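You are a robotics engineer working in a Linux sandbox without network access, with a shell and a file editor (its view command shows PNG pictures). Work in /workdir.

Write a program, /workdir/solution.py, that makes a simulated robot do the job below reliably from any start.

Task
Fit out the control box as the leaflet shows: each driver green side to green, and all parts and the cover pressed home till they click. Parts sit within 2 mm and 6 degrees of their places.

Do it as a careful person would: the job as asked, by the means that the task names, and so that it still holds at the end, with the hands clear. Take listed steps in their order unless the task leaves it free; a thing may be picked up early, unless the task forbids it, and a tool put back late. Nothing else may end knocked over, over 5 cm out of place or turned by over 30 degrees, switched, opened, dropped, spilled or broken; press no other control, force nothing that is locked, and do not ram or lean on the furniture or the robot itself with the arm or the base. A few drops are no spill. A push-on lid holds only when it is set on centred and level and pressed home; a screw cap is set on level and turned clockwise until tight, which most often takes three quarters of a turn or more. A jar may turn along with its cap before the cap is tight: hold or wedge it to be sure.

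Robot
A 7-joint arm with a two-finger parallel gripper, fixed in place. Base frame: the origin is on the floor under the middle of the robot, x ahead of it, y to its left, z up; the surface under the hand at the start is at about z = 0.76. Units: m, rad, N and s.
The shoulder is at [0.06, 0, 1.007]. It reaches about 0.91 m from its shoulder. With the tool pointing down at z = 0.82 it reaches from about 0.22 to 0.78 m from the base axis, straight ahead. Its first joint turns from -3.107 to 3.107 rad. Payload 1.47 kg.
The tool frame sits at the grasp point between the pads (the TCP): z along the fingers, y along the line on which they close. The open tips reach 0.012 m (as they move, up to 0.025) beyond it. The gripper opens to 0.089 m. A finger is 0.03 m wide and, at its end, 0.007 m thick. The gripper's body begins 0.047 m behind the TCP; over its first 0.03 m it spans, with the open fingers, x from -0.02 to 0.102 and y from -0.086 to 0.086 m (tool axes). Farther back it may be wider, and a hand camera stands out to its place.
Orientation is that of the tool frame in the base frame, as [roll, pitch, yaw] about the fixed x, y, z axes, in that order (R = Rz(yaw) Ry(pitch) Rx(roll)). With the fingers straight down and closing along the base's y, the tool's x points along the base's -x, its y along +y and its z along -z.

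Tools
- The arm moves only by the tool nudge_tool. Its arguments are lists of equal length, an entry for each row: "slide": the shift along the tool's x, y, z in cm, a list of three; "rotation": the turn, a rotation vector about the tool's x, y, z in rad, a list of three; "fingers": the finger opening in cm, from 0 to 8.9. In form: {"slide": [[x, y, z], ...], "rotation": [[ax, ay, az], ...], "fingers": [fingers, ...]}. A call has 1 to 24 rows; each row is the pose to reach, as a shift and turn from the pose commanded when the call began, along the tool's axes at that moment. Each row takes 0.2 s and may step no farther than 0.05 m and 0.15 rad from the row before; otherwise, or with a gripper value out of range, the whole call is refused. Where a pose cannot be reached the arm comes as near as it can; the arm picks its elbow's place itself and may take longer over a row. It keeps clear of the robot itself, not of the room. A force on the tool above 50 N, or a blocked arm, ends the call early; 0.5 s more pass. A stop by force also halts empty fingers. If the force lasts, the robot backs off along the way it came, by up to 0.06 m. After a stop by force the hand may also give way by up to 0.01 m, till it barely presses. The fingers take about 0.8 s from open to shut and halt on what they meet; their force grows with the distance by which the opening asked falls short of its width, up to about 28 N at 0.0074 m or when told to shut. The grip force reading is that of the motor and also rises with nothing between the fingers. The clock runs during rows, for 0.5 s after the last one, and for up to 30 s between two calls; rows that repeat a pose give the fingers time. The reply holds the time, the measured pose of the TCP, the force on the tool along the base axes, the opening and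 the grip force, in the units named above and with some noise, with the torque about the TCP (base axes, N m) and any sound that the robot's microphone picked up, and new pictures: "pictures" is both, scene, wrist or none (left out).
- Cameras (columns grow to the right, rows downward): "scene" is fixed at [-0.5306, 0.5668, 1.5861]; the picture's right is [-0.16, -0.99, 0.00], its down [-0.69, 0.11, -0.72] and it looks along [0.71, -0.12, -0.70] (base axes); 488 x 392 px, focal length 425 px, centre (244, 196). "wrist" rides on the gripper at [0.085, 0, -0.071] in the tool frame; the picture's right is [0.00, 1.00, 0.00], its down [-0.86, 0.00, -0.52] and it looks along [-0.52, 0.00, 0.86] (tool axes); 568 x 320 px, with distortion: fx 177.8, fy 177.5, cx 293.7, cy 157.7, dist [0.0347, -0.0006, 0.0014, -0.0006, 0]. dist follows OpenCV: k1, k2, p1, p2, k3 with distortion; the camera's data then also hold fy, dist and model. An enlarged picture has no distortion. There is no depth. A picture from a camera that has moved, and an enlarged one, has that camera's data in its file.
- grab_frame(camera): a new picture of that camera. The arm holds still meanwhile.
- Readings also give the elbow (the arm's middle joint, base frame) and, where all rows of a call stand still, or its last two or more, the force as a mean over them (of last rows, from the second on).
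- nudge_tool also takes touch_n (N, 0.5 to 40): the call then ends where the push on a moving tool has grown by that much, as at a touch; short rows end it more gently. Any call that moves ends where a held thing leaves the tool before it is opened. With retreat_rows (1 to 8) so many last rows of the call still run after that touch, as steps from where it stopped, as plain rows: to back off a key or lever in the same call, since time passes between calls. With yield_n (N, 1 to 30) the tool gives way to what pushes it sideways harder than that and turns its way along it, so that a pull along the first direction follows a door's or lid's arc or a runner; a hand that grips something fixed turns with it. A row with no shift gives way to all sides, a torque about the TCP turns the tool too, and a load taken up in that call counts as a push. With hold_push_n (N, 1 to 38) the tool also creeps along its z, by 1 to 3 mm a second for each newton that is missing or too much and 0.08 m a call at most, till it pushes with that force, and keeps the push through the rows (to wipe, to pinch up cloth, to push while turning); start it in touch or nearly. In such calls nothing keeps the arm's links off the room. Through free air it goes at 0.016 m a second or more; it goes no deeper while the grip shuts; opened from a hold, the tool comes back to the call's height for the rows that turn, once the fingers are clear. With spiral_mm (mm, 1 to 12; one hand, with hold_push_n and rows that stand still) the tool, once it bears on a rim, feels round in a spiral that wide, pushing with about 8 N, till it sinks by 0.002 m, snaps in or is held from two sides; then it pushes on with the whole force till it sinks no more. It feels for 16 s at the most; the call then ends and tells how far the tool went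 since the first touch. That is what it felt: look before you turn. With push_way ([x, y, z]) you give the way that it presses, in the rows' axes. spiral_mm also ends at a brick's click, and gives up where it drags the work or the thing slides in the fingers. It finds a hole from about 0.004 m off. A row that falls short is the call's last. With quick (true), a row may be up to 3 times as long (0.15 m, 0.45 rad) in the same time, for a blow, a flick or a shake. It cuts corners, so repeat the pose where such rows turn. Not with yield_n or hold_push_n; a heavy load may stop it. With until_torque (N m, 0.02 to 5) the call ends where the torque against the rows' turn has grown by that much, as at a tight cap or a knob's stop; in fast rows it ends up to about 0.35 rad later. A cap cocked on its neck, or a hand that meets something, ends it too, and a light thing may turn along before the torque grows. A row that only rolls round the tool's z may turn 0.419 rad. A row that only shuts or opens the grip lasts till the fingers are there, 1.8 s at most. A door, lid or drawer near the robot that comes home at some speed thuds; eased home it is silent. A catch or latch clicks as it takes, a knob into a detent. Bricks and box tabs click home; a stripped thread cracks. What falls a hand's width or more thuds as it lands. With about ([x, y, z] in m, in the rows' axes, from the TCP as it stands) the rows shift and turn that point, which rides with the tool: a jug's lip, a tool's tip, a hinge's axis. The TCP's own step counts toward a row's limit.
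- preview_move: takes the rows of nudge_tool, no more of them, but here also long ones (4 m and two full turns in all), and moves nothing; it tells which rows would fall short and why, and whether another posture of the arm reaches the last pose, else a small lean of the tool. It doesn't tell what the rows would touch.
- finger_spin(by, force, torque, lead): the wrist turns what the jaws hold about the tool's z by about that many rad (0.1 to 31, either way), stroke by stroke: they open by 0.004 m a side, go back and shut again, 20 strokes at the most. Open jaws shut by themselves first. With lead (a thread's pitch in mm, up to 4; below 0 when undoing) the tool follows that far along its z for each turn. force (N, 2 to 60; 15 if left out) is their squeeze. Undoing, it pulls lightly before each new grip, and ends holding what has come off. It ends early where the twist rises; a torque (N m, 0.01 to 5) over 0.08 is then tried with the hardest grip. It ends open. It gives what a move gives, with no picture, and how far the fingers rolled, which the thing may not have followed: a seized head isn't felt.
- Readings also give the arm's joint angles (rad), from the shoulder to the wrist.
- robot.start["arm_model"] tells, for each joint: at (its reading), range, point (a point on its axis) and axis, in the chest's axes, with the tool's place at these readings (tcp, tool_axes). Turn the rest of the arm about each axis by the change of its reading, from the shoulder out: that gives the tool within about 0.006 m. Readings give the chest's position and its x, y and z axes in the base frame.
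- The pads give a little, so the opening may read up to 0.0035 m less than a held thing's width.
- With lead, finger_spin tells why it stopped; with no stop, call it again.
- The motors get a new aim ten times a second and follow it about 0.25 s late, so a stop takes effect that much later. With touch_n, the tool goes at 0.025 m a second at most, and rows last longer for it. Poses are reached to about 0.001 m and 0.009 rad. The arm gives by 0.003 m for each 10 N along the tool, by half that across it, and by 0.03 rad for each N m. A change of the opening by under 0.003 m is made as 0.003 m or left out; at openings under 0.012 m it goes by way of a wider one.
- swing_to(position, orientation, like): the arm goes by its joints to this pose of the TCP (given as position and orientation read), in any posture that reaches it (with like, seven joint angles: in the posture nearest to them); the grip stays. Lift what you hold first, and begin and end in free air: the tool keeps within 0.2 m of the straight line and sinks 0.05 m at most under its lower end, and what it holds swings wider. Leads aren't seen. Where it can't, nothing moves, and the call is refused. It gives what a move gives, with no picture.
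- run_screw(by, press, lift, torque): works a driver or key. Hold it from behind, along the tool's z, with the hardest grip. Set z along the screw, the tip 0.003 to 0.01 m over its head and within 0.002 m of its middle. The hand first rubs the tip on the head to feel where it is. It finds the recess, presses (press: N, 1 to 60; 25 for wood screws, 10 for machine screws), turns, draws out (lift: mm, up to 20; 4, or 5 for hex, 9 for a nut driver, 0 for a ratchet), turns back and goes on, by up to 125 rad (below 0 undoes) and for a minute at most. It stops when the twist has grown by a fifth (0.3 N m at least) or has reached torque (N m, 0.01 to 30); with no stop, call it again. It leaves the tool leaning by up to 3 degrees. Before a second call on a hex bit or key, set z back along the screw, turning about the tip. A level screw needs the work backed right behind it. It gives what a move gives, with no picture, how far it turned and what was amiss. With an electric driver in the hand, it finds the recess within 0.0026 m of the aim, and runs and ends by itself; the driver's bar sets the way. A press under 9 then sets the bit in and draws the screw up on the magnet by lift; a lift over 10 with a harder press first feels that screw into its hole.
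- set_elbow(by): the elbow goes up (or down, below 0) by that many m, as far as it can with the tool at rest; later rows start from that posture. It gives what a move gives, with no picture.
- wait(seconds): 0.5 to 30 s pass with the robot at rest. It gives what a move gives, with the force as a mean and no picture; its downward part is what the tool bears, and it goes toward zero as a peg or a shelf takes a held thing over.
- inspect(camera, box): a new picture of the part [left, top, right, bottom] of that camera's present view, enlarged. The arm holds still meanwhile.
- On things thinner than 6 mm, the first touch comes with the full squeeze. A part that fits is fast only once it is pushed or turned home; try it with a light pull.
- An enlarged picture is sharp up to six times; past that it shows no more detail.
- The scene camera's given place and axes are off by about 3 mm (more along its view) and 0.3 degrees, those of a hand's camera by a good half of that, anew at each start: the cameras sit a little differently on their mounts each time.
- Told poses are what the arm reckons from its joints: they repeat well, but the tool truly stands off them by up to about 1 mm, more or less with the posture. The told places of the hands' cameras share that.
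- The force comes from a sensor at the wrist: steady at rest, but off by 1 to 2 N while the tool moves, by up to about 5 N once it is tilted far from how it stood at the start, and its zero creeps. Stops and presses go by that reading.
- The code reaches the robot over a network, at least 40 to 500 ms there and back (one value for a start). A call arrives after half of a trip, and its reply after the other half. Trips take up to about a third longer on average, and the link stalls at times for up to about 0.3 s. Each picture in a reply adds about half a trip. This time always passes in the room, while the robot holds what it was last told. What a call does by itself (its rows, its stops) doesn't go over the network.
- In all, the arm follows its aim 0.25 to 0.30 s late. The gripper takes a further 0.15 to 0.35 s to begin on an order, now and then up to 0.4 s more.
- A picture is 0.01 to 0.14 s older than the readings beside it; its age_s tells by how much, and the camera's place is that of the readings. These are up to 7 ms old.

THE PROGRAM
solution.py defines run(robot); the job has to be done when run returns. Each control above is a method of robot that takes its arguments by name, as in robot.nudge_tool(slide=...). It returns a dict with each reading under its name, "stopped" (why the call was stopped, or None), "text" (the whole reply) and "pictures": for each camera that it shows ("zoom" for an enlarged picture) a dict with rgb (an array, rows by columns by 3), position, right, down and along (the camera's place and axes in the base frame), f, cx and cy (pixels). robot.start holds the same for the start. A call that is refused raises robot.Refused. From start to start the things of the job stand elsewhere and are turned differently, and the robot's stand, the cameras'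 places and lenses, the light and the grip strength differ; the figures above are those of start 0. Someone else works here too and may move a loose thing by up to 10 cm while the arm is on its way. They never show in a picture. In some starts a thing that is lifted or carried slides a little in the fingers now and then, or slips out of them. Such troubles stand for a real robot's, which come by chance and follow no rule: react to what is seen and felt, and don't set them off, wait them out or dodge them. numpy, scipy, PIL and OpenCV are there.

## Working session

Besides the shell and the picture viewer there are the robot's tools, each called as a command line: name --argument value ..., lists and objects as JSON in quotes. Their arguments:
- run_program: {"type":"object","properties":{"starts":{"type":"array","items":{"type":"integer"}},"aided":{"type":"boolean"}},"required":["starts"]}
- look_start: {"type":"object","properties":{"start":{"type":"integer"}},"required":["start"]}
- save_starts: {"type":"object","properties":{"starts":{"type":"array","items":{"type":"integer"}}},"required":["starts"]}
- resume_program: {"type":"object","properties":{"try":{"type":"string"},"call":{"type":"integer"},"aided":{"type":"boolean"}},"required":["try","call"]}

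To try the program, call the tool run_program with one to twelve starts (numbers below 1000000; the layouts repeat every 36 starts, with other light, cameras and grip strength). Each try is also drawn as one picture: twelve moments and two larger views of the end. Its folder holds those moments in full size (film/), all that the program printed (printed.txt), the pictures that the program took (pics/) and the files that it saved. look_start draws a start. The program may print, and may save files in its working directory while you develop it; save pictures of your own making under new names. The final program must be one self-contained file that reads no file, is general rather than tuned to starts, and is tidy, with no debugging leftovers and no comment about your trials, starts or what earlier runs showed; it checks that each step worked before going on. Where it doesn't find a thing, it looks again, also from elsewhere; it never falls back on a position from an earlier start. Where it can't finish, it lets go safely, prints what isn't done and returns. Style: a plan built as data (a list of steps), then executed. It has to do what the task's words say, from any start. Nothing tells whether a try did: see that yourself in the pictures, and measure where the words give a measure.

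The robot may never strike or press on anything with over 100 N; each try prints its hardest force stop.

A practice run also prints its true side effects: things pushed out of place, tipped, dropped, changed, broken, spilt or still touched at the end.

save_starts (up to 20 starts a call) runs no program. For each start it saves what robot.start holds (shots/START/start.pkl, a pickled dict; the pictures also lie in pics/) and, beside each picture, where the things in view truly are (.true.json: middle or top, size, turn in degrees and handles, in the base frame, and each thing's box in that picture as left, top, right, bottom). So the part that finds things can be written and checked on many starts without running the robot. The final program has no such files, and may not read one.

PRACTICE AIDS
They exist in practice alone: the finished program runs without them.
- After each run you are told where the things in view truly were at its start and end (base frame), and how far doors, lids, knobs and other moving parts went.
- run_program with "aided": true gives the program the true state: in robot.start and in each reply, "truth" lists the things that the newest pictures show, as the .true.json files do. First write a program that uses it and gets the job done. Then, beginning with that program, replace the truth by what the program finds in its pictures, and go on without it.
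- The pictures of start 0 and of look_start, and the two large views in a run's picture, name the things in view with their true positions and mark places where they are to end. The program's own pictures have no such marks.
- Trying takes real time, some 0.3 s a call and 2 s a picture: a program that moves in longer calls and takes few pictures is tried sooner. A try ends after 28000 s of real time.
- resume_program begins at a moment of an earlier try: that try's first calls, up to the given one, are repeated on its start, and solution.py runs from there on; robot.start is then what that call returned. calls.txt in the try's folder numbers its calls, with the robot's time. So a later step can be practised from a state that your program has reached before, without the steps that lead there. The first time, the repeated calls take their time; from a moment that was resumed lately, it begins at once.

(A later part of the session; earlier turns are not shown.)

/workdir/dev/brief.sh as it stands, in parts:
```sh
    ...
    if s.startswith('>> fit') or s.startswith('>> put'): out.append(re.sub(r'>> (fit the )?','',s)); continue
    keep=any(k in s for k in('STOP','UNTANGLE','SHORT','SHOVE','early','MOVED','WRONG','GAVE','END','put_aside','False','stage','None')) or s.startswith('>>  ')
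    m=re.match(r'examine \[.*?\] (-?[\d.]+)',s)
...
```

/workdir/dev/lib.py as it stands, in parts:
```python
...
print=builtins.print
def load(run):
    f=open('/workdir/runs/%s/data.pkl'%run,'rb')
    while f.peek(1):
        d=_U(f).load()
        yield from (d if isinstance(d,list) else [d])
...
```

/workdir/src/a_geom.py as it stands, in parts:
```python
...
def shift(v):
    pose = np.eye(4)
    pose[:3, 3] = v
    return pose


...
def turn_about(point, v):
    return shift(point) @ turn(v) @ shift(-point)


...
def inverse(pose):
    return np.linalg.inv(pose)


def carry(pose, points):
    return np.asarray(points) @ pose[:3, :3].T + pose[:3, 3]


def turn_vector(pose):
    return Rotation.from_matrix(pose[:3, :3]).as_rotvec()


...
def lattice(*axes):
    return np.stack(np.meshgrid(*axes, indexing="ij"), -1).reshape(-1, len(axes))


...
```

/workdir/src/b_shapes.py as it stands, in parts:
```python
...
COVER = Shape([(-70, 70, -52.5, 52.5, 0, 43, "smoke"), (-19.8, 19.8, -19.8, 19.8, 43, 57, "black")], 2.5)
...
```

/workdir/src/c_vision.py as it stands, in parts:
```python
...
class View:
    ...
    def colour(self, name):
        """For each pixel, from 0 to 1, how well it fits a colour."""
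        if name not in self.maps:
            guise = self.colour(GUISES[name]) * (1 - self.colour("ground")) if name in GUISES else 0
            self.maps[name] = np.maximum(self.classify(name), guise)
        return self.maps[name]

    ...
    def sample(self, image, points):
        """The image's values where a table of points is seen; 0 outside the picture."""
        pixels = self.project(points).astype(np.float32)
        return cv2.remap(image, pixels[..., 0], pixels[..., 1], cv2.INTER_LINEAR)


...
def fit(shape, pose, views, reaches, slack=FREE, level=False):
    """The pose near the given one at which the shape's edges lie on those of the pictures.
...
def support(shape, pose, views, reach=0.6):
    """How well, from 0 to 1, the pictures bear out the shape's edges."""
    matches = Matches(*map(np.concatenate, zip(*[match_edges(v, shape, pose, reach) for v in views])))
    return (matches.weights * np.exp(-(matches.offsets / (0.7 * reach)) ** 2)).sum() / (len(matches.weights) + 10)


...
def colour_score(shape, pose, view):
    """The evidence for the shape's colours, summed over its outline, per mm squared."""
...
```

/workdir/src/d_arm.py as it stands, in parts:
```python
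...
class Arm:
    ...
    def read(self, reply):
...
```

```bash
cd /workdir && sed -i "s/,'False','stage'/,'box False','sits False','stage'/" dev/brief.sh && bash dev/brief.sh 039 | cut -c1-170 | grep -v "examine.* 0.0[0-9] " | grep -v "^[A-Za-z0-9 ]*\[t="
```

```text
#### 039_start40
    stage [ 614. -420.  760.] head 0.45 edge [540.   0. 760.] cover [ 711. -290.  760.] box [708. -84. 760.] mount [ 0.6  0.3 -2.2]
    STOP stopped in row 7: the held thing left the tool; the commanded pose is  [] tip [ 613. -422.  790.] F [ 0.2 -1.3 -0.1] w 0.0
    >>   stopped in row 7: the held thing left the tool [t=130 call 58]
    STOP stopped in row 15: the held thing left the tool; the commanded pose is [] tip [ 664. -121.  826.] F [-0.5 -0.9 -0.1] w 0.0
    >>   stopped in row 15: the held thing left the tool [t=399 call 174]
    STOP stopped in row 6: the held thing left the tool; the commanded pose is  [] tip [ 619. -418.  788.] F [-0.3 -0.8 -0.5] w 0.0
    >>   stopped in row 6: the held thing left the tool [t=817 call 356]
    >>   the fingers don't hold it as they should [t=967 call 414]
    early touch 13.8 [-0.8 -1.   0. ]
    put_aside
    examine [ 624. -420.  768.] 0.36 [ 625. -424.  777.] tilt 180 head 0 err 1.6,180 WRONG pic 29
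    >>   the fingers don't hold it as they should [t=1069 call 454]
    early touch 14.4 [-0.5 -0.5  0.5]
    put_aside
    ...
    early touch 7.7 [-0.3 -1.1  0.2]
    >> END cpu 174 rss 398 [(-1, -1), (-1, -1), (-1, -1)] [t=2208 call 955]
#### 039_start42
    stage [ 482. -420.  760.] head 0.30 edge [396.   0. 760.] cover [ 497. -153.  760.] box [512. 115. 760.] mount [ 1.2  0.  -2.4]
    UNTANGLE [-1.4  -0.41  1.62  2.21  0.51  0.97  0.61] -> [ 0.3   0.1   0.01  1.4   0.    1.64 -0.  ]
    grasp 8.8 tip [527. 360. 775.] z [-0.29  0.07 -0.96] cam -0.2 open 30/20 cov 0.42 strain 0.0 risk 0.0 4.0
    >>   something is in the way [t=61 call 38]
    stage [ 482. -420.  760.] head 0.30 edge [396.   0. 760.] cover [ 497. -156.  760.] box [513. 115. 760.] mount [ 1.3 -0.1 -2.5]
    examine [528. 360. 772.] 0.35 [534. 358. 774.] tilt 102 head 165 err 1.2,0 pic 1
    SHOVE [534. 358. 774.] -> [494. 369. 775.] z [ 0.08  0.28 -0.96]
    MOVED antistatic holder [542. 290. 766.] -> [539. 292. 766.] call 82
    STOP stopped in row 13: the held thing left the tool; the commanded pose is [] tip [ 471. -406.  807.] F [0.  0.1 0.1] w 0.0
    >>   stopped in row 13: the held thing left the tool [t=182 call 95]
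    ...
    examine [454. 236. 768.] 0.33 [456. 250. 768.] tilt 102 head -71 err 1.9,0 pic 10
    STOP stopped in row 11: the held thing left the tool; the commanded pose is [] tip [ 528. -333.  810.] F [ 0.4 -0.5  0.1] w 0.0
    >>   stopped in row 11: the held thing left the tool [t=608 call 305]
    examine [436. 322. 768.] 0.26 [434. 314. 768.] tilt 102 head 114 err 0.6,0 pic 27
    examine [436. 322. 768.] 0.23 [439. 318. 776.] tilt 97 head 112 err 10.7,-5 pic 28
    STOP stopped in row 6: the held thing left the tool; the commanded pose is  [] tip [496. 105. 836.] F [ 0.3 -0.4  0.3] w 0.0
    >>   stopped in row 6: the held thing left the tool [t=1170 call 589]
    examine [548.  89. 786.] 0.44 [547.  91. 783.] tilt 4 head -13 err 3.7,-176 WRONG pic 43
    held 0.13 d [-0.4  0.   0.1] [0.1 2.6 0.1] tilt 2.4/176 err [ 1.  0. -2.] pic 44
    held 0.13 d [ 0.1 -0.  -0.1] [0.1 0.7 0.1] tilt 1.0/177 err [ 2.  0. -2.] pic 45
    held 0.13 d [ 0.  -0.1 -0. ] [0.1 0.8 0.1] tilt 1.1/177 err [ 1. -1. -1.] pic 46
    early touch 8.8 [ 0.2 -0.2  0.2]
    STOP stopped in row 3: the force on the tool passed its limit at 50 N (the  [] tip [480.  98. 788.] F [-0.42 -2.36 15.72] w 0.0
    ...
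    examine [642. 278. 768.] 0.35 [634. 266. 767.] tilt 92 head 65 err 1.7,2 pic 55
    STOP stopped in row 13: the held thing left the tool; the commanded pose is [] tip [ 529. -222.  850.] F [ 0.1 -0.2  0.3] w 0.0
    >>   stopped in row 13: the held thing left the tool [t=1514 call 788]
    STOP stopped in row 4: the held thing left the tool; the commanded pose is  [] tip [ 493. -154.  822.] F [-0.01 -0.13  0.54] w 28.299999999999997
    >>   stopped in row 4: the held thing left the tool [t=1664 call 867]
    held 0.16 d [-0.  -0.2  0.6] [-0.3  0.8  0.4]  pic 65
    held 0.17 d [0.1 0.2 0.1] [-0.  -0.   0.1]  pic 66
    early touch 9.1 [ 0.1 -0.5 -1.2]
    >> END cpu 151 rss 406 [(-1, -1), (-1, -1), (-1, -1)] [t=1720 call 901]
#### 039_start43
    stage [ 530. -440.  760.] head 0.30 edge [444.   0. 760.] cover [ 536. -275.  760.] box [539. -37. 760.] mount [1.  0.9 0.2]
    STOP stopped in row 20: the held thing left the tool; the commanded pose is [] tip [ 569. -144.  824.] F [ 0.3 -0.6  0.6] w 0.0
    >>   stopped in row 20: the held thing left the tool [t=317 call 155]
    STOP stopped in row 3: the force on the tool passed its limit at 50 N (the  ['heard: snap'] tip [519. -58. 788.] F [-4.09 -1.8  41.29] w 20.400000000000002
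    >>   the fingers don't hold it as they should [t=766 call 378]
    STOP stopped in row 11: the held thing left the tool; the commanded pose is [] tip [ 568. -208.  840.] F [ 0.6 -0.3  0.4] w 0.0
    >>   stopped in row 11: the held thing left the tool [t=774 call 382]
    >>   the pins missed the socket [t=1066 call 543]
    early touch 7.6 [ 0.9 -0.4  1.5]
    put_aside
    held 0.16 d [ 0.1 -0.  -0. ] [-0.  -0.2  0. ] tilt 0.3/1 err [ 0.  0. -0.] pic 47
    STOP stopped in row 3: the held thing left the tool; the commanded pose is  [] tip [484. 144. 774.] F [ 0.5  -0.88  1.04] w 0.0
    >>   stopped in row 3: the held thing left the tool [t=1278 call 675]
    STOP stopped in row 9: the held thing left the tool; the commanded pose is  [] tip [ 569. -189.  853.] F [ 0.3 -0.5  1.4] w 5.2
    SHORT 155 0.93 q [-0.07  0.35 -0.32  1.87  0.14  0.94  0.7 ] twist -0.79 tip [ 569. -189.  853.] call 816
    >>   stopped in row 9: the held thing left the tool [t=1546 call 816]
    early touch 7.9 [ 0.  -1.1  1.9]
    >> END cpu 138 rss 404 [(-1, -1), (-1, -1), (-1, -1)] [t=1600 call 848]
#### 039_start45
    stage [ 578. -460.  760.] head 0.30 edge [492.   0. 760.] cover [ 661. -341.  760.] box [659. -97. 760.] mount [-0.8  0.9  0.2]
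    STOP stopped in row 13: the held thing left the tool; the commanded pose is [] tip [ 617. -222.  831.] F [-0.2  0.3 -0.4] w 0.0
    >>   stopped in row 13: the held thing left the tool [t=253 call 148]
    early touch 7.8 [ 0.1  0.4 -0.2]
    examine [ 574. -462.  768.] 0.34 [ 578. -460.  771.] tilt 120 head -163 err 0.7,1 pic 13
    STOP stopped in row 20: the held thing left the tool; the commanded pose is [] tip [ 587. -458.  788.] F [-0.2  1.5 -0.6] w 0.0
    >>   stopped in row 20: the held thing left the tool [t=344 call 195]
    STOP stopped in row 7: the held thing left the tool; the commanded pose is  [] tip [ 637. -358.  838.] F [ 0.1 -0.5 -0.9] w 0.0
    >>   stopped in row 7: the held thing left the tool [t=471 call 253]
    SHOVE [738. 214. 768.] -> [735. 207. 768.] z [ 0.17  0.66 -0.73]
    grasp 6.5 tip [734. 207. 761.] z [ 0.  0. -1.] cam -0.4 open 30/20 cov 0.84 strain 1.3 risk 0.0 5.1
    STOP stopped in row 18: the held thing left the tool; the commanded pose is [] tip [ 645. -157.  829.] F [ 0.7 -0.6 -1. ] w 0.0
    >>   stopped in row 18: the held thing left the tool [t=1070 call 548]
    SHOVE [ 626. -179.  762.] -> [ 612. -175.  761.] z [-0.08 -0.28 -0.96]
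    SHOVE [ 613. -177.  761.] -> [ 599. -173.  761.] z [ 0. -0. -1.]
    SHOVE [ 600. -173.  761.] -> [ 586. -169.  761.] z [-0.  0. -1.]
    SHOVE [ 586. -169.  762.] -> [ 572. -165.  763.] z [ 0.  0. -1.]
    sits True share 0.61 sup 0.14 [-1. -0. -0.] pic 56
    held 0.57 d [-1.4 -0.1 -2. ] [-0.  -4.6 -0. ] tilt 4.4/0 err [-1. -2. -2.] pic 59
    early touch 7.3 [ 1.2 -0.6 -0.6]
    >> END cpu 145 rss 401 [(-1, -1), (-1, -1), (-1, -1)] [t=1590 call 826]
#### 039_start47
    stage [ 530. -420.  760.] head 0.30 edge [444.   0. 760.] cover [ 582. -101.  760.] box [585.  58. 760.] mount [ 0.2  2.2 -4. ]
    >>   the fingers don't hold it as they should [t=484 call 257]
    early touch 11.4 [ 0.2 -0.2  0.6]
    put_aside
    examine [ 539. -419.  768.] 0.38 [ 538. -424.  777.] tilt 162 head -3 err 1.2,162 WRONG pic 20
    >>   the fingers don't hold it as they should [t=730 call 375]
    STOP stopped in row 11: the held thing left the tool; the commanded pose is [] tip [ 575. -390.  809.] F [0.3 0.1 0. ] w 0.0
    >>   stopped in row 11: the held thing left the tool [t=746 call 381]
    SHOVE [537. 267. 767.] -> [550. 274. 767.] z [-0. -0. -1.]
    held 0.16 d [-0.3 -0.1 -0. ] [-0.1  1.1  0.1] tilt 1.1/1 err [-1.  0. -1.] pic 54
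    STOP stopped in row 7: the held thing left the tool; the commanded pose is  [] tip [580. -77. 848.] F [-0.2  0.6 -1.1] w 5.5
    SHORT 138 0.88 q [ 0.01  0.29 -0.17  1.96  0.07  0.89  0.73] twist -0.78 tip [580. -77. 848.] call 708
    >>   stopped in row 7: the held thing left the tool [t=1388 call 708]
    held 0.22 d [-1.6 -0.1 -0.5] [-0.   2.   0.1]  pic 59
    early touch 7.4 [-0.6  0.8 -0.3]
    >> END cpu 126 rss 405 [(-1, -1), (-1, -1), (-1, -1)] [t=1444 call 741]
#### 039_start48
    stage [ 530. -440.  760.] head 0.30 edge [444.   0. 760.] cover [ 590. -292.  760.] box [608. -52. 760.] mount [-0.6  1.7  0.5]
    >>   the fingers don't hold it as they should [t=223 call 112]
    examine [638.  48. 768.] 0.33 [647.  53. 771.] tilt 115 head -148 err 1.8,2 pic 22
    held 0.44 d [-0.7  0.  -0.8] [ 0.1 -4.2  0. ] tilt 4.2/2 err [-0.  3. -1.] pic 44
    early touch 9.5 [-0.5  0.8 -1.2]
    >> END cpu 92 rss 396 [(-1, -1), (-1, -1), (-1, -1)] [t=1170 call 589]
```

```bash
cd /workdir && grep -n -B14 -A32 "t=967 call 414" runs/039_start40/log.txt | cut -c1-190; echo; grep -n -B14 -A14 "t=484 call 257" runs/039_start47/log.txt | cut -c1-190
```

```text
89-   weight 0.58
90-     STOP stopped in row 6: the held thing left the tool; the commanded pose is  [] tip [ 619. -418.  788.] F [-0.3 -0.8 -0.5] w 0.0
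91->>   stopped in row 6: the held thing left the tool [t=817 call 356]
92-== ck 67563_360
93-  examine [ 616. -420.  768.] 0.55 [ 644. -422.  768.] tilt 102 head 176 err 0.8,0 pic 26
94-   grasp 1.9 tip [ 646. -422.  763.] z [ 0.15 -0.01 -0.99] cam -0.1 open 30/20 cov 0.83 strain 0.0 risk 0.0 0.0
95-   gripped w 20.3 held [-0.3  0.  19.4]
96-   weight 0.27
97-  examine [ 609. -422.  767.] 0.68 [ 615. -420.  769.] tilt 102 head -154 err 1.6,0 pic 27
98-   gripped w 20.3 held [-6.6  0.  26.5]
99-  examine [ 624. -421.  771.] 0.50 [ 625. -418.  766.] tilt 0 head -108 err 1.1,0 pic 28
100-   grasp 4.0 tip [ 625. -418.  766.] z [ 0. -0. -1.] cam 1.3 open 30/20 cov 0.74 strain 1.4 risk 0.0 0.0
101-   gripped w 20.3 held [-0.  -0.  25.7]
102-   weight 0.09
103:>>   the fingers don't hold it as they should [t=967 call 414]
104-     early touch 13.8 [-0.8 -1.   0. ]
105-   put_aside
106-== ck 67563_422
107-  examine [ 624. -420.  768.] 0.36 [ 625. -424.  777.] tilt 180 head 0 err 1.6,180 WRONG pic 29
108-   grasp 0.5 tip [ 625. -424.  764.] z [ 0.15  0.   -0.99] cam 0.0 open 30/20 cov 1.00 strain 0.0 risk 0.0 0.0
109-   gripped w 20.3 held [ 2.3  0.  11.9]
110-   weight 0.13
111-  examine [ 615. -421.  771.] 0.40 [ 614. -421.  766.] tilt 0 head 25 err 1.7,0 pic 30
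112-   grasp 4.0 tip [ 614. -421.  767.] z [-0. -0. -1.] cam -2.7 open 30/20 cov 0.74 strain 0.9 risk 0.0 0.0
113-   gripped w 20.3 held [ 0.7  0.  25.5]
114-   weight 0.51
115->>   the fingers don't hold it as they should [t=1069 call 454]
116-     early touch 14.4 [-0.5 -0.5  0.5]
117-   put_aside
118-== ck 67563_462
119-  examine [ 623. -420.  768.] 0.39 [ 624. -424.  766.] tilt 0 head -0 err 1.6,0 pic 31
120-   grasp 5.1 tip [ 624. -424.  768.] z [ 0.08 -0.   -1.  ] cam 3.1 open 30/20 cov 0.49 strain 0.5 risk 0.0 0.0
121->>   the fingers don't hold it as they should [t=1124 call 475]
122-   survey
123-stage [ 594. -380.  760.] head 0.45 edge [544.   0. 760.] cover [ 713. -294.  760.] box [707. -84. 760.] mount [ 0.6  0.6 -2.3]
124-== ck 67563_502
125-  examine [ 624. -424.  771.] 0.36 [ 625. -428.  767.] tilt 3 head 2 err 2.3,3 pic 32
126-   grasp 8.7 tip [ 625. -428.  769.] z [ 0.04  0.04 -1.  ] cam -3.1 open 30/20 cov 0.49 strain 2.0 risk 3.6 0.0
127->>   the fingers don't hold it as they should [t=1211 call 514]
128-== ck 67563_516
129-  examine [ 625. -429.  773.] 0.37 [ 626. -433.  766.] tilt 3 head 2 err 1.6,3 pic 33
130-   grasp 11.3 tip [ 626. -433.  768.] z [ 0.04  0.04 -1.  ] cam -3.1 open 30/20 cov 0.49 strain 2.2 risk 6.2 0.0
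131->>   the fingers don't hold it as they should [t=1251 call 529]
132-== ck 67563_531
133-  examine [ 626. -433.  772.] 0.36 [ 627. -437.  765.] tilt 1 head 3 err 1.3,1 pic 34
134-   grasp 14.0 tip [ 627. -437.  767.] z [ 0.06  0.01 -1.  ] cam -3.1 open 30/20 cov 0.49 strain 1.8 risk 8.9 0.0
135->>   the fingers don't hold it as they should [t=1289 call 543]

50-   weight 0.24
51-  examine [ 524. -422.  767.] 0.56 [ 530. -420.  768.] tilt 102 head -163 err 0.6,0 pic 15
52-   gripped w 20.4 held [-6.   0.  26.3]
53-  examine [ 539. -420.  772.] 0.48 [ 541. -419.  766.] tilt 0 head 16 err 1.0,0 pic 16
54-   grasp 1.0 tip [ 541. -419.  766.] z [-0.  0. -1.] cam 0.3 open 30/20 cov 0.74 strain 0.1 risk 0.0 0.0
55-   gripped w 20.4 held [-0.8  0.  25.7]
56-   weight 0.08
57-   held 0.44 d [ 0.   0.5 -0.5] [ 0.3 -2.4  0.1] tilt 2.4/0 err [-1.  0. -0.] pic 17
58-   box True 0.46 d [-0.1  0.1  0.1] [-0.  0.  0.]
59-   box True 0.39 d [-0.1 -0.1 -0.3] [-0.  0. -0.]
60-   held 0.31 d [-0.1 -0.1 -0.3] [-0.2 -1.3  0. ] tilt 1.4/2 err [-1.  1. -1.] pic 18
61-   held 0.32 d [-0.2  0.1 -0.2] [ 0.2 -0.3  0. ] tilt 0.2/4 err [-1.  0. -1.] pic 19
62-   rim d [ 0.1 -0.  -0.1]
63-   press (False, np.float64(0.1)) z0 796.4 0.0@5 0.0@8 0.0@12 0.0@14 0.0@19 0.1@21 side 2
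64:>>   the fingers don't hold it as they should [t=484 call 257]
65-     early touch 11.4 [ 0.2 -0.2  0.6]
66-   put_aside
67-== ck 99254_265
68-  examine [ 539. -419.  768.] 0.38 [ 538. -424.  777.] tilt 162 head -3 err 1.2,162 WRONG pic 20
69-   grasp 1.0 tip [ 538. -423.  762.] z [ 0.  0. -1.] cam -1.6 open 25/15 cov 1.00 strain 0.1 risk 0.0 0.0
70-   gripped w 15.1 held [ 0.6 -0.1  8.8]
71-   weight 0.02
72-  examine [ 530. -419.  773.] 0.39 [ 531. -420.  766.] tilt 0 head 18 err 1.1,0 pic 21
73-   grasp 1.0 tip [ 531. -420.  767.] z [ 0. -0. -1.] cam 0.3 open 30/20 cov 0.74 strain 0.1 risk 0.0 0.0
74-   gripped w 20.4 held [ 0.1  0.  25.1]
75-   weight -0.11
76-   held 0.45 d [-0.3  0.5 -0.3] [ 0.1 -0.9  0. ] tilt 0.6/0 err [-0.  1.  1.] pic 22
77-   box True 0.46 d [ 0.4 -0.2  0.6] [-0.  0.  0.]
78-   box True 0.41 d [ 0.  -0.1  0.1] [-0. -0. -0.]
```

```bash
cd /workdir && grep -n -B30 -A30 "t=1066 call 543" runs/039_start43/log.txt | cut -c1-210; cat dev/pics.py dev/lib.py
```

```text
108-   gripped w 20.4 held [-0.6 -0.  25.9]
109-   weight 0.48
110-   held 0.37 d [ 0.1 -0.3 -0.4] [ 0.1 -0.1  0. ] tilt 0.4/0 err [1. 0. 0.] pic 32
111-   box True 0.47 d [0.  0.2 0.3] [-0. -0. -0.]
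112-   box True 0.41 d [-0.  -0.2 -0.1] [-0. -0. -0.]
113-   held 0.30 d [ 0.1 -0.1 -0.2] [-0.2  0.4  0. ] tilt 0.5/0 err [ 0.  1. -1.] pic 33
114-   held 0.26 d [ 0.3  0.  -0.2] [0.  0.2 0. ] tilt 0.0/0 err [-1.  1. -0.] pic 34
115-   rim d [-0.7 -0.1  0.8]
116-   press (True, np.float64(6.4)) z0 795.4 1.3@3 2.3@6 3.5@9 4.0@10 5.0@13 7.7@12 7.7@16 side 4
117-   sits True share 0.88 sup 0.36 [ 0. -0. -1.] pic 35
118->> fit the 10 A fuse [t=937 call 469]
119-== ck 85609_469
120-  examine [644. -66. 768.] 0.58 [641. -60. 762.] tilt 86 head -60 err 0.7,-1 pic 36
121-   grasp 1.8 tip [644. -65. 761.] z [ 0.  0. -1.] cam -1.1 open 29/19 cov 0.71 strain 0.1 risk 0.0 0.0
122-   gripped w 19.2 held [-6.4 -0.  23.8]
123-   weight 0.23
124-  examine [ 527. -441.  762.] 0.73 [ 531. -440.  762.] tilt 86 head -164 err 0.7,-1 pic 37
125-   gripped w 19.2 held [-12.3  -0.   30.5]
126-   held 0.23 d [ 0.2  0.3 -0.3] [ 0.1 -0.4  0. ] tilt 0.2/0 err [ 0.  0. -0.] pic 38
127-   box True 0.34 d [ 1.3 -0.3  0.2] [0.  0.  0.1]
128-   box True 0.31 d [ 0.2 -0.   0.3] [-0.  0. -0.]
129-   held 0.27 d [ 0.   0.1 -0.1] [-0.1 -0.7 -0. ] tilt 0.7/0 err [ 0.  1. -0.] pic 39
130-   held 0.33 d [-0.2  0.   0.1] [-0.  -0.4  0. ] tilt 0.3/1 err [ 0.  0. -0.] pic 40
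131-   rim d [1.2 0.1 1.2]
132-   press (False, np.float64(0.0)) z0 796.4 -0.0@5 -0.2@10 -0.2@13 0.0@15 0.0@19 0.0@23 side 1
133-   held 0.32 d [-0.2  0.  -0.3] [-0.   1.1  0. ] tilt 1.1/1 err [1. 0. 0.] pic 41
134-   held 0.32 d [-0.1 -0.1  0.1] [-0.1 -0.8 -0. ] tilt 1.0/1 err [1. 0. 1.] pic 42
135-   rim d [-0.2 -0.1 -0. ]
136-   press (False, np.float64(-0.1)) z0 796.2 -0.0@4 0.0@9 -0.1@11 -0.1@16 -0.1@20 -0.1@23 side 2
137-   held 0.32 d [-0.2  0.  -0.3] [ 0.   0.9 -0. ] tilt 0.9/1 err [1. 0. 0.] pic 43
138:>>   the pins missed the socket [t=1066 call 543]
139-     early touch 7.6 [ 0.9 -0.4  1.5]
140-   put_aside
141-== ck 85609_551
142-  examine [ 529. -437.  768.] 0.67 [ 526. -437.  762.] tilt 86 head 168 err 0.5,-1 pic 44
143-   grasp 1.7 tip [ 520. -436.  761.] z [ 0.  0. -1.] cam -0.2 open 29/19 cov 0.73 strain 0.0 risk 0.0 0.0
144-   gripped w 19.2 held [ 6.5 -0.  23.5]
145-   weight 0.16
146-  examine [ 527. -441.  762.] 0.86 [ 530. -441.  762.] tilt 86 head -164 err 0.9,-1 pic 45
147-   gripped w 19.2 held [-12.1  -0.   30.5]
148-   held 0.23 d [-0.3 -0.4 -0.4] [-0.1  0.3  0. ] tilt 0.7/1 err [ 1.  0. -0.] pic 46
149-   box True 0.33 d [-0.3 -0.  -0.2] [0. 0. 0.]
150-   box True 0.30 d [0.2 0.1 0.2] [-0.   0.  -0.1]
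151-   held 0.16 d [ 0.1 -0.  -0. ] [-0.  -0.2  0. ] tilt 0.3/1 err [ 0.  0. -0.] pic 47
152-   held 0.34 d [0.1 0.1 0. ] [-0.   0.7  0.1] tilt 0.4/1 err [-0.  0. -1.] pic 48
153-   rim d [-1.6  0.1  1.5]
154-   press (False, np.float64(0.2)) z0 796.6 0.0@5 0.0@9 -0.1@12 0.0@16 0.0@19 0.2@22 side 1
155-   held 0.31 d [ 0.1  0.1 -0.2] [ 0.1 -1.1 -0.1] tilt 1.4/0 err [ 2. -0.  1.] pic 49
156-   held 0.34 d [0.1 0.1 0.2] [ 0.1  1.6 -0. ] tilt 1.4/1 err [ 2. -0.  1.] pic 50
157-   rim d [0.2 0.2 0. ]
158-   press (False, np.float64(0.0)) z0 796.5 -0.0@4 -0.0@9 0.0@12 -0.1@16 -0.1@19 0.0@23 side 2
159-   held 0.32 d [ 0.2 -0.1 -0.2] [ 0.  -1.1 -0. ] tilt 1.0/0 err [1. 0. 0.] pic 51
160-   held 0.34 d [0.2 0.  0. ] [ 0.1  0.8 -0. ] tilt 0.7/1 err [2. 1. 1.] pic 52
161-   rim d [-0.  -0.   0.1]
162-   press (False, np.float64(-0.1)) z0 796.4 0.0@5 0.0@9 -0.1@12 -0.1@16 -0.1@19 -0.1@23 side 1
163-   held 0.33 d [ 0.2 -0.  -0.3] [ 0.1 -1.1 -0.1] tilt 1.1/0 err [ 1. -0.  1.] pic 53
164-   held 0.33 d [ 0.1 -0.   0.2] [ 0.   1.3 -0. ] tilt 1.2/1 err [ 2. -0.  1.] pic 54
165-   rim d [ 0.  -0.   0.1]
166-   press (True, np.float64(4.8)) z0 796.4 0.7@5 1.1@8 2.1@10 2.2@12 3.4@15 5.5@14 5.5@18 side 4
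167-   sits True share 0.91 sup 0.21 [ 0. -1. -0.] pic 55
168->> fit the 20 A fuse [t=1240 call 654]
import sys,cv2,numpy as np
# pics.py run:idx ... -> /tmp/m.png
ims=[]
for a in sys.argv[1:]:
    r,i=a.split(':'); P=np.load('/workdir/runs/%s/ov.npy'%r)
    lo,hi=(i.split('-')*2)[:2]; ims+=list(P[int(lo):int(hi)+1])
ims+=[0*ims[0]]*(-len(ims)%6)
cv2.imwrite('/tmp/m.png',np.concatenate([np.concatenate(ims[i:i+6],1) for i in range(0,len(ims),6)]))
import glob,os,sys
os.chdir('/tmp')
_src=''.join(open(f).read() for f in sorted(glob.glob('/workdir/src/*.py')))+open('/workdir/dev/dbg.py').read()
exec(compile(_src,'src','exec'),globals())
import builtins
print=builtins.print
def load(run):
    f=open('/workdir/runs/%s/data.pkl'%run,'rb')
    while f.peek(1):
        d=_U(f).load()
        yield from (d if isinstance(d,list) else [d])
class Stub:
    start=None; Refused=RuntimeError
def offline(key):
    job=restore(Stub(),key); job.arm.route=[]
    def follow(poses,**k):
        a=job.arm; a.route=list(poses); a.aim=a.pose=a.route[-1]; a.tip=carry(a.pose,TIP); a.joints=a.joints.copy(); a.joints[6]=-a.wrist(a.pose)[1]; return False
    job.arm.follow=follow
    return job
```

```bash
cd /workdir && sed -n 135,185p runs/039_start40/log.txt | cut -c1-190; python3 dev/pics.py 039_start40:27-38; sed -n 405,422p runs/039_start40/calls.txt | cut -c1-250; sed -n 468,478p runs/039_start40/calls.txt | cut -c1-250
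```

```text
>>   the fingers don't hold it as they should [t=1289 call 543]
== ck 67563_545
  examine [ 627. -437.  771.] 0.33 [ 627. -441.  767.] tilt 8 head 4 err 2.7,8 WRONG pic 35
   grasp 2.6 tip [ 635. -441.  769.] z [ 0.29  0.13 -0.95] cam 0.0 open 30/20 cov 0.87 strain 0.2 risk 0.2 0.0
   gripped w 20.3 held [-8.2  0.  24.3]
   weight 0.22
  examine [ 594. -380.  774.] 0.57 [ 595. -381.  766.] tilt 0 head 24 err 1.4,0 pic 36
   grasp 11.5 tip [ 595. -381.  766.] z [-0.  0. -1.] cam -2.7 open 30/20 cov 0.74 strain 0.4 risk 7.5 0.0
   gripped w 20.3 held [-0.2  0.  25.2]
   weight 0.41
>>   the fingers don't hold it as they should [t=1383 call 578]
     early touch 13.8 [-1.3 -0.5  0.8]
   put_aside
   survey
stage [ 602. -440.  760.] head 0.45 edge [540.   0. 760.] cover [ 712. -295.  760.] box [708. -84. 760.] mount [ 0.7  0.4 -2.1]
== ck 67563_610
  examine [ 604. -380.  768.] 0.44 [ 605. -384.  765.] tilt 0 head -1 err 1.2,0 pic 37
   grasp 7.1 tip [ 605. -384.  766.] z [-0.  0. -1.] cam 3.1 open 30/20 cov 0.74 strain 1.0 risk 3.1 0.0
   gripped w 20.3 held [-0.6  0.  25.5]
   weight 0.08
     STOP stopped in row 20: the held thing left the tool; the commanded pose is [] tip [752. -59. 829.] F [-0.82  0.07  0.07] w 0.0
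>>   stopped in row 20: the held thing left the tool [t=1489 call 625]
== ck 67563_629
  examine [753. -59. 768.] 0.00   pic 37
  examine [776.  52. 768.] 0.34 [783.  58. 770.] tilt 95 head -146 err 2.0,0 pic 38
   grasp 3.0 tip [784.  59. 764.] z [ 0.12  0.08 -0.99] cam 0.6 open 26/16 cov 0.83 strain 0.2 risk 0.2 0.0
   gripped w 15.1 held [-0.8  0.  18.4]
>>   the fingers caught hold of something else [t=1552 call 653]
== ck 67563_655
  examine [778.  55. 769.] 0.32 [782.  58. 770.] tilt 95 head -146 err 2.0,0 pic 39
   grasp 4.9 tip [773.  53. 765.] z [ 0.1   0.12 -0.99] cam -2.6 open 25/15 cov 0.67 strain 0.7 risk 0.7 0.0
   gripped w 15.7 held [-11.   -0.   20.7]
   weight 0.27
  examine [ 597. -443.  769.] 0.47 [ 602. -441.  770.] tilt 95 head -153 err 0.9,0 pic 40
   gripped w 15.1 held [-4.6  0.  26.4]
  examine [ 612. -440.  771.] 0.39 [ 613. -439.  766.] tilt 0 head 162 err 1.1,0 pic 41
   grasp 4.0 tip [ 613. -439.  766.] z [ 0. -0. -1.] cam -0.3 open 30/20 cov 0.74 strain 1.4 risk 0.0 0.0
   gripped w 20.3 held [ 0.1  0.  25.7]
   weight 0.09
   held 0.38 d [ 0.4 -0.1 -0.3] [-0.2  0.6 -0.1] tilt 0.6/0 err [ 0.  1. -1.] pic 42
   box True 0.40 d [-0.7  0.1 -0.2] [-0.  -0.   0.1]
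   box True 0.39 d [ 0.1 -0.  -0.2] [-0. -0.  0.]
   held 0.32 d [ 0.2  0.  -0.4] [-0.2  1.   0.2] tilt 1.2/1 err [ 0.  1. -1.] pic 43
   held 0.27 d [ 0.3 -0.  -0.4] [ 0.   0.1 -0.1] tilt 0.3/2 err [ 1.  1. -1.] pic 44
   rim d [-0.5 -0.   0.3]
   press (True, np.float64(6.6)) z0 794.9 0.8@3 1.8@5 2.5@6 3.0@8 3.8@10 4.2@12 7.4@12 7.4@14 side 3
   sits True share 0.87 sup 0.33 [-0. -2. -0.] pic 45
>> fit the 10 A fuse [t=1743 call 735]
== ck 67563_735
  examine [ 592. -148.  768.] 0.62 [ 585. -150.  762.] tilt 86 head 11 err 0.3,-1 pic 46
   grasp 1.6 tip [ 591. -149.  761.] z [ 0.  0. -1.] cam 0.2 open 29/19 cov 0.73 strain 0.0 risk 0.0 0.0
405 939.1 s nudge_tool
406 941.9 s nudge_tool
407 943.6 s nudge_tool
408 947.7 s nudge_tool
409 950.0 s nudge_tool
410 951.5 s nudge_tool
411 953.2 s nudge_tool
412 959.1 s nudge_tool
413 964.0 s nudge_tool
414 967.1 s nudge_tool
415 968.8 s nudge_tool
416 970.6 s nudge_tool
417 972.3 s nudge_tool
418 977.1 s nudge_tool
419 980.2 s nudge_tool
420 983.0 s nudge_tool
421 985.1 s nudge_tool
422 987.0 s nudge_tool
468 1101.1 s nudge_tool
469 1101.5 s inspect
470 1110.4 s nudge_tool
471 1112.5 s nudge_tool
472 1115.5 s nudge_tool
473 1117.2 s nudge_tool
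474 1121.3 s nudge_tool
475 1123.7 s nudge_tool
476 1125.8 s nudge_tool
477 1127.7 s nudge_tool
478 1129.4 s nudge_tool
```

View /tmp/m.png

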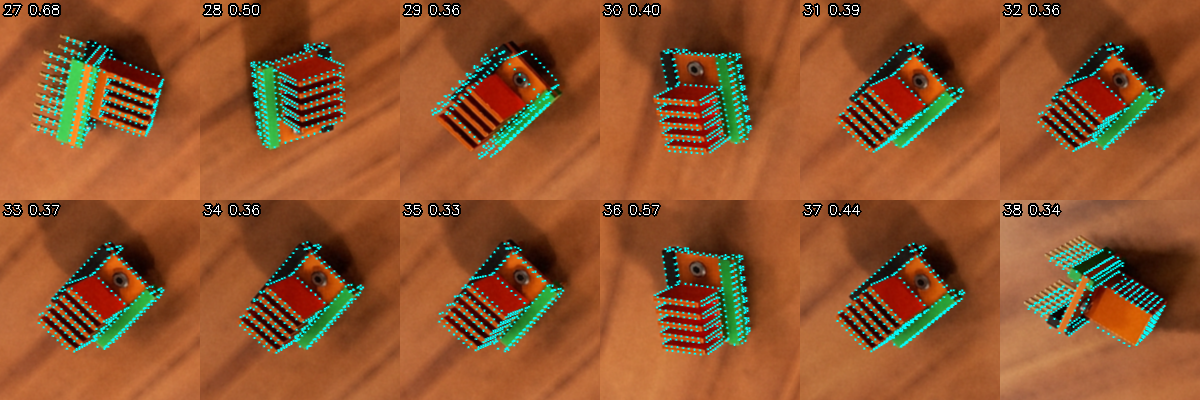

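```bash
cd /workdir && grep -n -A42 "t=1170 call 589" runs/039_start42/log.txt | cut -c1-210; grep -h "rim d" runs/03[0-9]*/log.txt runs/04*/log.txt | tr -d '[]' | awk '{print $5}' | sort -n | awk '{a[NR]=$1} END{print NR; for(i=1;i<=8;i++) printf "%s ",a[i]; print ""; for(i=NR-12;i<=NR;i++) printf "%s ",a[i]; print ""}'; grep -h "  held" runs/03[0-9]*/log.txt runs/04*/log.txt | grep tilt | awk '{print $2}' | sort -n | head -30 | tr '\n' ' '
```

```text
144:>>   stopped in row 6: the held thing left the tool [t=1170 call 589]
145-== ck 05810_593
146-  examine [483. 109. 768.] 0.00   pic 42
147-  examine [548.  89. 786.] 0.44 [547.  91. 783.] tilt 4 head -13 err 3.7,-176 WRONG pic 43
148-   grasp 0.2 tip [547.  91. 783.] z [ 0.03 -0.06 -1.  ] cam -0.2 open 29/19 cov 0.87 strain 0.0 risk 1.3 0.0
149-   gripped w 18.5 held [-0.1  0.  28.9]
150-   weight 0.12
151-   held 0.13 d [-0.4  0.   0.1] [0.1 2.6 0.1] tilt 2.4/176 err [ 1.  0. -2.] pic 44
152-   box True 0.39 d [-0.2  0.4 -0. ] [0.  0.  0.1]
153-   box True 0.38 d [-0.1 -0.1  0.2] [ 0. -0.  0.]
154-   held 0.13 d [ 0.1 -0.  -0.1] [0.1 0.7 0.1] tilt 1.0/177 err [ 2.  0. -2.] pic 45
155-   held 0.13 d [ 0.  -0.1 -0. ] [0.1 0.8 0.1] tilt 1.1/177 err [ 1. -1. -1.] pic 46
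156-   rim d [ 1.3 -0.1  1.5]
157-   press (False, np.float64(7.4)) z0 795.5 -0.0@4 0.1@9 0.1@11 0.8@15 0.8@19 1.1@22 1.2@24 4.2@24 5.7@24 7.3@27 7.3@31 7.3@36 7.3@40 7.4@41 side 4
158-     early touch 8.8 [ 0.2 -0.2  0.2]
159-     STOP stopped in row 3: the force on the tool passed its limit at 50 N (the  [] tip [480.  98. 788.] F [-0.42 -2.36 15.72] w 0.0
160-   press (False, np.float64(17.2)) z0 805.3 0.1@4 0.2@9 0.3@12 0.4@17 17.3@16 side 2
161->>   the 20 A fuse is not home [t=1264 call 655]
162-== ck 05810_657
163-  examine [490. 100. 791.] 0.01 [511.  71. 780.] tilt 86 head -15 err 10.8,-17 pic 47
164-  examine [505.  72. 786.] 0.48 [511.  77. 787.] tilt 100 head -171 err 0.8,-3 pic 48
165-   grasp 4.4 tip [493.  73. 788.] z [-0.44 -0.01 -0.9 ] cam 0.2 open 29/19 cov 0.70 strain 0.0 risk 0.3 0.0
166-   gripped w 18.7 held [15.2 -0.  17.2]
167-   weight 0.17
168-     STOP stopped in row 14: the held thing left the tool; the commanded pose is [] tip [ 480. -168.  839.] F [0.4 0.1 0. ] w 0.0
169->>   stopped in row 14: the held thing left the tool [t=1310 call 682]
170-== ck 05810_686
171-  examine [ 492. -166.  768.] 0.00   pic 48
172-  examine [511. -85. 768.] 0.49 [517. -97. 805.] tilt 86 head 164 err 1.2,-1 pic 49
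173-   grasp 1.4 tip [511. -95. 804.] z [ 0.  0. -1.] cam -0.3 open 29/19 cov 0.77 strain 0.0 risk 0.0 0.0
174-   gripped w 19.2 held [ 5.8  0.  25.1]
175-   weight 0.10
176-  examine [ 479. -421.  761.] 0.65 [ 483. -420.  762.] tilt 86 head -163 err 1.0,-1 pic 50
177-   gripped w 19.2 held [-12.8  -0.   30.6]
178-   held 0.36 d [-0.4  0.4 -0.7] [ 0.1  0.2 -0. ] tilt 0.1/1 err [ 0. -1. -0.] pic 51
179-   box True 0.36 d [-0.3  0.  -0.2] [ 0.   0.  -0.1]
180-   box True 0.31 d [ 0.  -0.1  0.2] [ 0.  0. -0.]
181-   held 0.32 d [-0.1  0.1 -0. ] [0.  0.9 0. ] tilt 1.1/1 err [-0. -1. -1.] pic 52
182-   held 0.38 d [ 0.2 -0.   0. ] [-0.   0.5 -0. ] tilt 0.6/1 err [-0.  0. -1.] pic 53
183-   rim d [-1.1  0.1  1. ]
184-   press (True, np.float64(5.0)) z0 796.6 0.5@5 1.0@8 1.7@11 1.9@13 5.4@12 5.5@16 side 4
185-   sits True share 0.94 sup 0.32 [-0.  0. -1.] pic 54
186->> fit the bed relay [t=1426 call 751]
183
-1. -0.5 -0.3 -0.1 -0.1 -0.1 -0.1 -0.1 
1.5 1.5 1.6 1.7 1.7 1.7 1.8 1.8 1.9 2. 2.1 2.3 2.4 
0.13 0.13 0.13 0.16 0.16 0.21 0.23 0.23 0.23 0.24 0.24 0.25 0.25 0.26 0.26 0.26 0.26 0.27 0.27 0.27 0.27 0.27 0.27 0.27 0.27 0.28 0.28 0.28 0.28 0.28 
```

```bash
cd /workdir && cat > dev/held1.py <<'E'
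exec(open('/workdir/dev/lib.py').read())
rows=[]
for run in sorted(os.listdir('/workdir/runs')):
    if run[:3] not in ('039','041'): continue
    for k,d in enumerate(load(run)):
        if d.get('kind')!='held' or d['shape'] is COVER: continue
        sh,v=d['shape'],d['view']; pose=d['tool']@d['after']
        def rate(p): return support(sh,p,[v]), colour_score(sh,p,v)/sh.radius**2
        out=[rate(pose)]
        for ax in (X,Y,Z):
            c=[fit(sh,shift(s*Z)@pose@turn_about(sh.middle,np.pi*ax),[v],(2.5,1.8,1.2,0.8,0.5),(1.5,1,1.5,0.02,0.1,0.02)) for s in (0,)]
            out.append(max(map(rate,c)))
        kind='drv' if len(sh.blocks)>10 else 'fuse' if sh.radius<15 else 'rel'
        rows.append((run,k,kind,d['truth'] and d['truth']['tilt'],np.array(out)))
pickle.dump(rows,open('/tmp/held1.pkl','wb'))
for kind in ('drv','fuse','rel'):
    R=[r for r in rows if r[2]==kind]; print(kind,len(R))
    for j in (1,2,3):
        m=sorted((round(r[4][0,0]-r[4][j,0],2),round(r[4][0,1]-r[4][j,1],2),r[3]) for r in R)
        print(' flip',j,'sup',[(float(a),float(b),c) for a,b,c in m[:6]]); m.sort(key=lambda x:x[1]); print('        col',[(float(a),float(b),c) for a,b,c in m[:6]])
E
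time python3 dev/held1.py
```

```text
drv 152
 flip 1 sup [(0.14, 0.57, 1), (0.15, 0.52, 1), (0.16, 0.53, 0), (0.17, 0.54, 0), (0.18, 0.51, 4), (0.18, 0.52, 1)]
        col [(0.25, 0.23, 1), (0.27, 0.25, 1), (0.31, 0.28, 0), (0.24, 0.32, 0), (0.26, 0.32, 0), (0.2, 0.35, 0)]
 flip 2 sup [(0.17, 0.36, 2), (0.17, 0.73, 1), (0.17, 0.75, 1), (0.18, 0.11, 1), (0.18, 0.35, 2), (0.18, 0.74, 0)]
        col [(0.21, 0.07, 2), (0.18, 0.11, 1), (0.23, 0.11, 1), (0.2, 0.19, 0), (0.24, 0.19, 0), (0.24, 0.19, 1)]
 flip 3 sup [(0.01, -0.1, 1), (0.01, -0.05, 0), (0.01, -0.04, 0), (0.04, -0.06, 1), (0.04, 0.01, 0), (0.04, 0.01, 2)]
        col [(0.01, -0.1, 1), (0.05, -0.09, 0), (0.04, -0.06, 1), (0.05, -0.06, 2), (0.06, -0.06, 2), (0.01, -0.05, 0)]
fuse 87
 flip 1 sup [(-0.06, -0.24, 176), (-0.04, -0.25, 177), (-0.02, -0.23, 177), (0.11, 0.03, 1), (0.19, -0.06, 1), (0.19, -0.04, 0)]
        col [(-0.04, -0.25, 177), (-0.06, -0.24, 176), (-0.02, -0.23, 177), (0.19, -0.06, 1), (0.19, -0.04, 0), (0.28, -0.03, 1)]
 flip 2 sup [(-0.06, -0.24, 176), (-0.04, -0.25, 177), (-0.02, -0.23, 177), (0.11, 0.03, 1), (0.19, -0.06, 1), (0.19, -0.04, 0)]
        col [(-0.04, -0.25, 177), (-0.06, -0.24, 176), (-0.02, -0.23, 177), (0.19, -0.06, 1), (0.19, -0.04, 0), (0.28, -0.03, 1)]
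 flip 3 sup [(-0.01, -0.02, 1), (-0.01, -0.02, 2), (-0.01, 0.0, 1), (-0.01, -0.0, 1), (-0.01, 0.0, 2), (-0.01, 0.0, 176)]
        col [(-0.01, -0.02, 1), (-0.01, -0.02, 2), (-0.0, -0.02, 1), (-0.0, -0.02, 2), (0.0, -0.01, 1), (0.0, -0.01, 1)]
rel 36
 flip 1 sup [(0.13, -0.02, 1), (0.19, 0.01, 2), (0.19, 0.1, 3), (0.24, 0.02, 0), (0.24, 0.04, 2), (0.25, 0.1, 0)]
        col [(0.13, -0.02, 1), (0.19, 0.01, 2), (0.24, 0.02, 0), (0.24, 0.04, 2), (0.27, 0.04, 1), (0.35, 0.09, 0)]
 flip 2 sup [(0.13, -0.02, 1), (0.19, 0.01, 2), (0.19, 0.1, 3), (0.24, 0.02, 0), (0.24, 0.04, 2), (0.25, 0.1, 0)]
        col [(0.13, -0.02, 1), (0.19, 0.01, 2), (0.24, 0.02, 0), (0.24, 0.04, 2), (0.27, 0.04, 1), (0.35, 0.09, 0)]
 flip 3 sup [(-0.02, -0.03, 0), (-0.02, -0.01, 0), (-0.02, -0.01, 1), (-0.02, -0.01, 1), (-0.02, -0.0, 2), (-0.01, -0.01, 2)]
        col [(-0.02, -0.03, 0), (-0.0, -0.02, 1), (-0.02, -0.01, 0), (-0.02, -0.01, 1), (-0.02, -0.01, 1), (-0.01, -0.01, 2)]
real	0m29.617s
user	0m28.790s
sys	0m0.870s
```

```bash
cd /workdir && cat > dev/held2.py <<'E'
exec(open('/workdir/dev/lib.py').read())
G={1:[],-1:[]}
for run in sorted(os.listdir('/workdir/runs')):
    if run[:3] not in ('039','041'): continue
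    for k,d in enumerate(load(run)):
        if d.get('kind')!='held' or d['shape'] is COVER or len(d['shape'].blocks)<10: continue
        sh,v=d['shape'],d['view']; pose=d['tool']@d['after']
        side=int(np.sign(carry(inverse(pose),v.eye)[0]))
        pts=carry(pose,lattice([side*7.6],np.linspace(-7,7,8),[0.8,1.7])[None])
        G[side].append(round(float(v.sample(v.colour('green'),pts).mean()),2))
for s in G: print(s,sorted(G[s]))
E
time python3 dev/held2.py
```

```text
1 [0.0, 0.0, 0.0, 0.0, 0.0, 0.0, 0.0, 0.0, 0.0, 0.0, 0.0, 0.0, 0.0, 0.0, 0.0, 0.0, 0.0, 0.0, 0.0, 0.0, 0.0, 0.0, 0.0, 0.0, 0.0, 0.0, 0.0, 0.0, 0.0, 0.0, 0.0, 0.0, 0.0, 0.0, 0.0, 0.0, 0.0, 0.0, 0.0, 0.0, 0.0, 0.0, 0.0, 0.0, 0.0, 0.0, 0.0, 0.0, 0.0, 0.0, 0.0, 0.0, 0.0, 0.0, 0.0, 0.0, 0.0, 0.0, 0.0, 0.0, 0.0, 0.0, 0.0, 0.0, 0.0, 0.0, 0.0, 0.0, 0.0, 0.0, 0.0, 0.0, 0.0, 0.0, 0.0, 0.0]
-1 [0.0, 0.0, 0.0, 0.0, 0.0, 0.0, 0.03, 0.03, 0.1, 0.3, 0.3, 0.35, 0.37, 0.37, 0.48, 0.51, 0.54, 0.56, 0.59, 0.6, 0.72, 0.74, 0.74, 0.77, 0.82, 0.85, 0.86, 0.88, 0.94, 0.94, 0.99, 1.0, 1.0, 1.0, 1.0, 1.0, 1.0, 1.0, 1.0, 1.0, 1.0, 1.0, 1.0, 1.0, 1.0, 1.0, 1.0, 1.0, 1.0, 1.0, 1.0, 1.0, 1.0, 1.0, 1.0, 1.0, 1.0, 1.0, 1.0, 1.0, 1.0, 1.0, 1.0, 1.0, 1.0, 1.0, 1.0, 1.0, 1.0, 1.0, 1.0, 1.0, 1.0, 1.0, 1.0, 1.0]
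real	0m3.222s
user	0m3.204s
sys	0m0.516s
```

```bash
cd /workdir && cat > dev/held3.py <<'E'
exec(open('/workdir/dev/lib.py').read())
R=[]
for run in sorted(os.listdir('/workdir/runs')):
    if run[:3] not in ('039','041'): continue
    for k,d in enumerate(load(run)):
        if d.get('kind')!='held' or d['shape'] is COVER or not d['truth'] or d['truth']['tilt']>90: continue
        sh=d['shape']; kind='drv' if len(sh.blocks)>10 else 'fuse' if sh.radius<15 else 'rel'
        t=lambda p:np.degrees(np.arccos(min(p[2,2],1)))
        b,a=d['tool']@d['before'],d['tool']@d['after']
        c=np.array(d['truth']['centre'])*1000
        R.append((kind,run[4:],k,t(b),t(a),d['truth']['tilt'],np.degrees(turn_vector(inverse(b)@a))[1],carry(a,sh.middle)-c,(inverse(b)@a)[:3,3]))
for kind in ('drv','fuse','rel'):
    S=[r for r in R if r[0]==kind]; print(kind,len(S),'true tilt',np.bincount([int(r[5]) for r in S]))
    for r in S:
        if r[5]>=3 or abs(r[6])>3: print('  ',r[1],r[2],'before %.1f after %.1f true %d rock %.1f'%r[3:7],r[7].round(1),r[8].round(1))
E
python3 dev/held3.py
```

```text
drv 152 true tilt [73 48 18  7  6]
   start42 8 before 0.3 after 0.9 true 3 rock -0.6 [-0.2  0.5 -1.2] [ 0.   0.1 -0.1]
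   start42 23 before 0.3 after 0.4 true 3 rock 0.2 [ 1.9 -0.1 -0.8] [ 0.2 -0.  -0.2]
   start45 5 before 0.1 after 0.5 true 3 rock -0.4 [ 0.3  0.6 -1.6] [ 0.  -0.  -0.1]
   start45 6 before 0.4 after 0.5 true 3 rock -0.7 [ 0.1 -0.3 -0.4] [-0.4 -0.  -0.4]
   start45 7 before 0.2 after 0.2 true 4 rock -0.4 [-0.4 -0.1 -0.9] [-0.2  0.  -0.3]
   start45 8 before 0.6 after 0.3 true 4 rock 0.1 [-0.3 -0.2  0.1] [-0.4  0.  -0.3]
   start45 9 before 0.3 after 0.4 true 4 rock -0.1 [-0.4  0.2 -1.2] [-0.2 -0.  -0.3]
   start45 21 before 0.0 after 0.1 true 4 rock -0.1 [-0.   0.7 -1.4] [-0.1  0.  -0.1]
   start47 5 before 0.2 after 3.2 true 1 rock -3.2 [-1.   0.9 -0.4] [ 0.3  0.1 -0.3]
   start47 17 before 0.1 after 0.2 true 4 rock -0.3 [-1.1  0.3 -0.9] [-0.2  0.1 -0.2]
   start47 21 before 0.5 after 2.7 true 1 rock -3.1 [-0.9  0.  -0.3] [ 0.1 -0.1 -0.6]
   start47 22 before 0.4 after 0.4 true 4 rock -0.4 [-0.6  0.1 -0.7] [-0.1  0.1 -0.2]
   start48 5 before 0.4 after 0.4 true 3 rock -0.6 [ 1.2  0.7 -1.4] [0.1 0.  0. ]
   start52 17 before 0.2 after 0.9 true 3 rock -0.8 [-0.3 -0.9 -1.6] [ 0.3 -0.  -0.2]
   start55 12 before 0.3 after 0.5 true 3 rock -0.5 [ 0.4 -0.1 -1.3] [ 0.1 -0.  -0.1]
fuse 84 true tilt [14 54 16]
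rel 36 true tilt [ 9 10  8  5  2  2]
   start45 53 before 0.3 after 4.4 true 0 rock -4.6 [-0.9 -2.1 -2.3] [-1.4 -0.1 -2. ]
   start45 54 before 0.2 after 0.2 true 4 rock 0.4 [-1.2 -2.1 -1.8] [0.  0.1 0. ]
   start45 55 before 0.2 after 1.3 true 4 rock 1.1 [-1.4 -2.3 -2.3] [-0.2 -0.1 -0. ]
   start48 38 before 0.3 after 4.2 true 2 rock -4.2 [-0.1  3.1 -1.3] [-0.7  0.  -0.8]
   start49 40 before 0.1 after 0.2 true 3 rock 0.0 [ 0.2 -2.3 -1.4] [ 0.5  0.  -0.2]
   start50 39 before 0.1 after 0.2 true 3 rock -0.1 [-0.2 -4.1 -1.8] [ 0.2 -0.1 -0.1]
   start50 40 before 0.3 after 0.4 true 3 rock -0.0 [-0.1 -3.9 -2.5] [ 0.1  0.  -0. ]
   start52 37 before 0.4 after 5.5 true 1 rock 5.4 [ 0.4 -2.2 -2.5] [ 1.5 -0.  -2.2]
   start52 38 before 0.2 after 2.3 true 5 rock -2.6 [ 0.4 -2.9 -2.6] [ 0.3 -0.2 -0. ]
   start52 39 before 0.2 after 0.4 true 3 rock -0.3 [ 0.5 -2.7 -1.7] [ 0.2  0.2 -0.1]
   start55 40 before 0.3 after 4.8 true 1 rock 4.5 [-0.4 -2.9 -2.4] [ 1.2  0.  -2.3]
   start55 41 before 0.1 after 1.7 true 5 rock -1.7 [-0.4 -2.9 -2.8] [ 0.5 -0.1 -0.1]
   start55 42 before 0.4 after 0.4 true 3 rock -0.1 [-0.2 -3.  -1.9] [ 0.1 -0.  -0. ]
```

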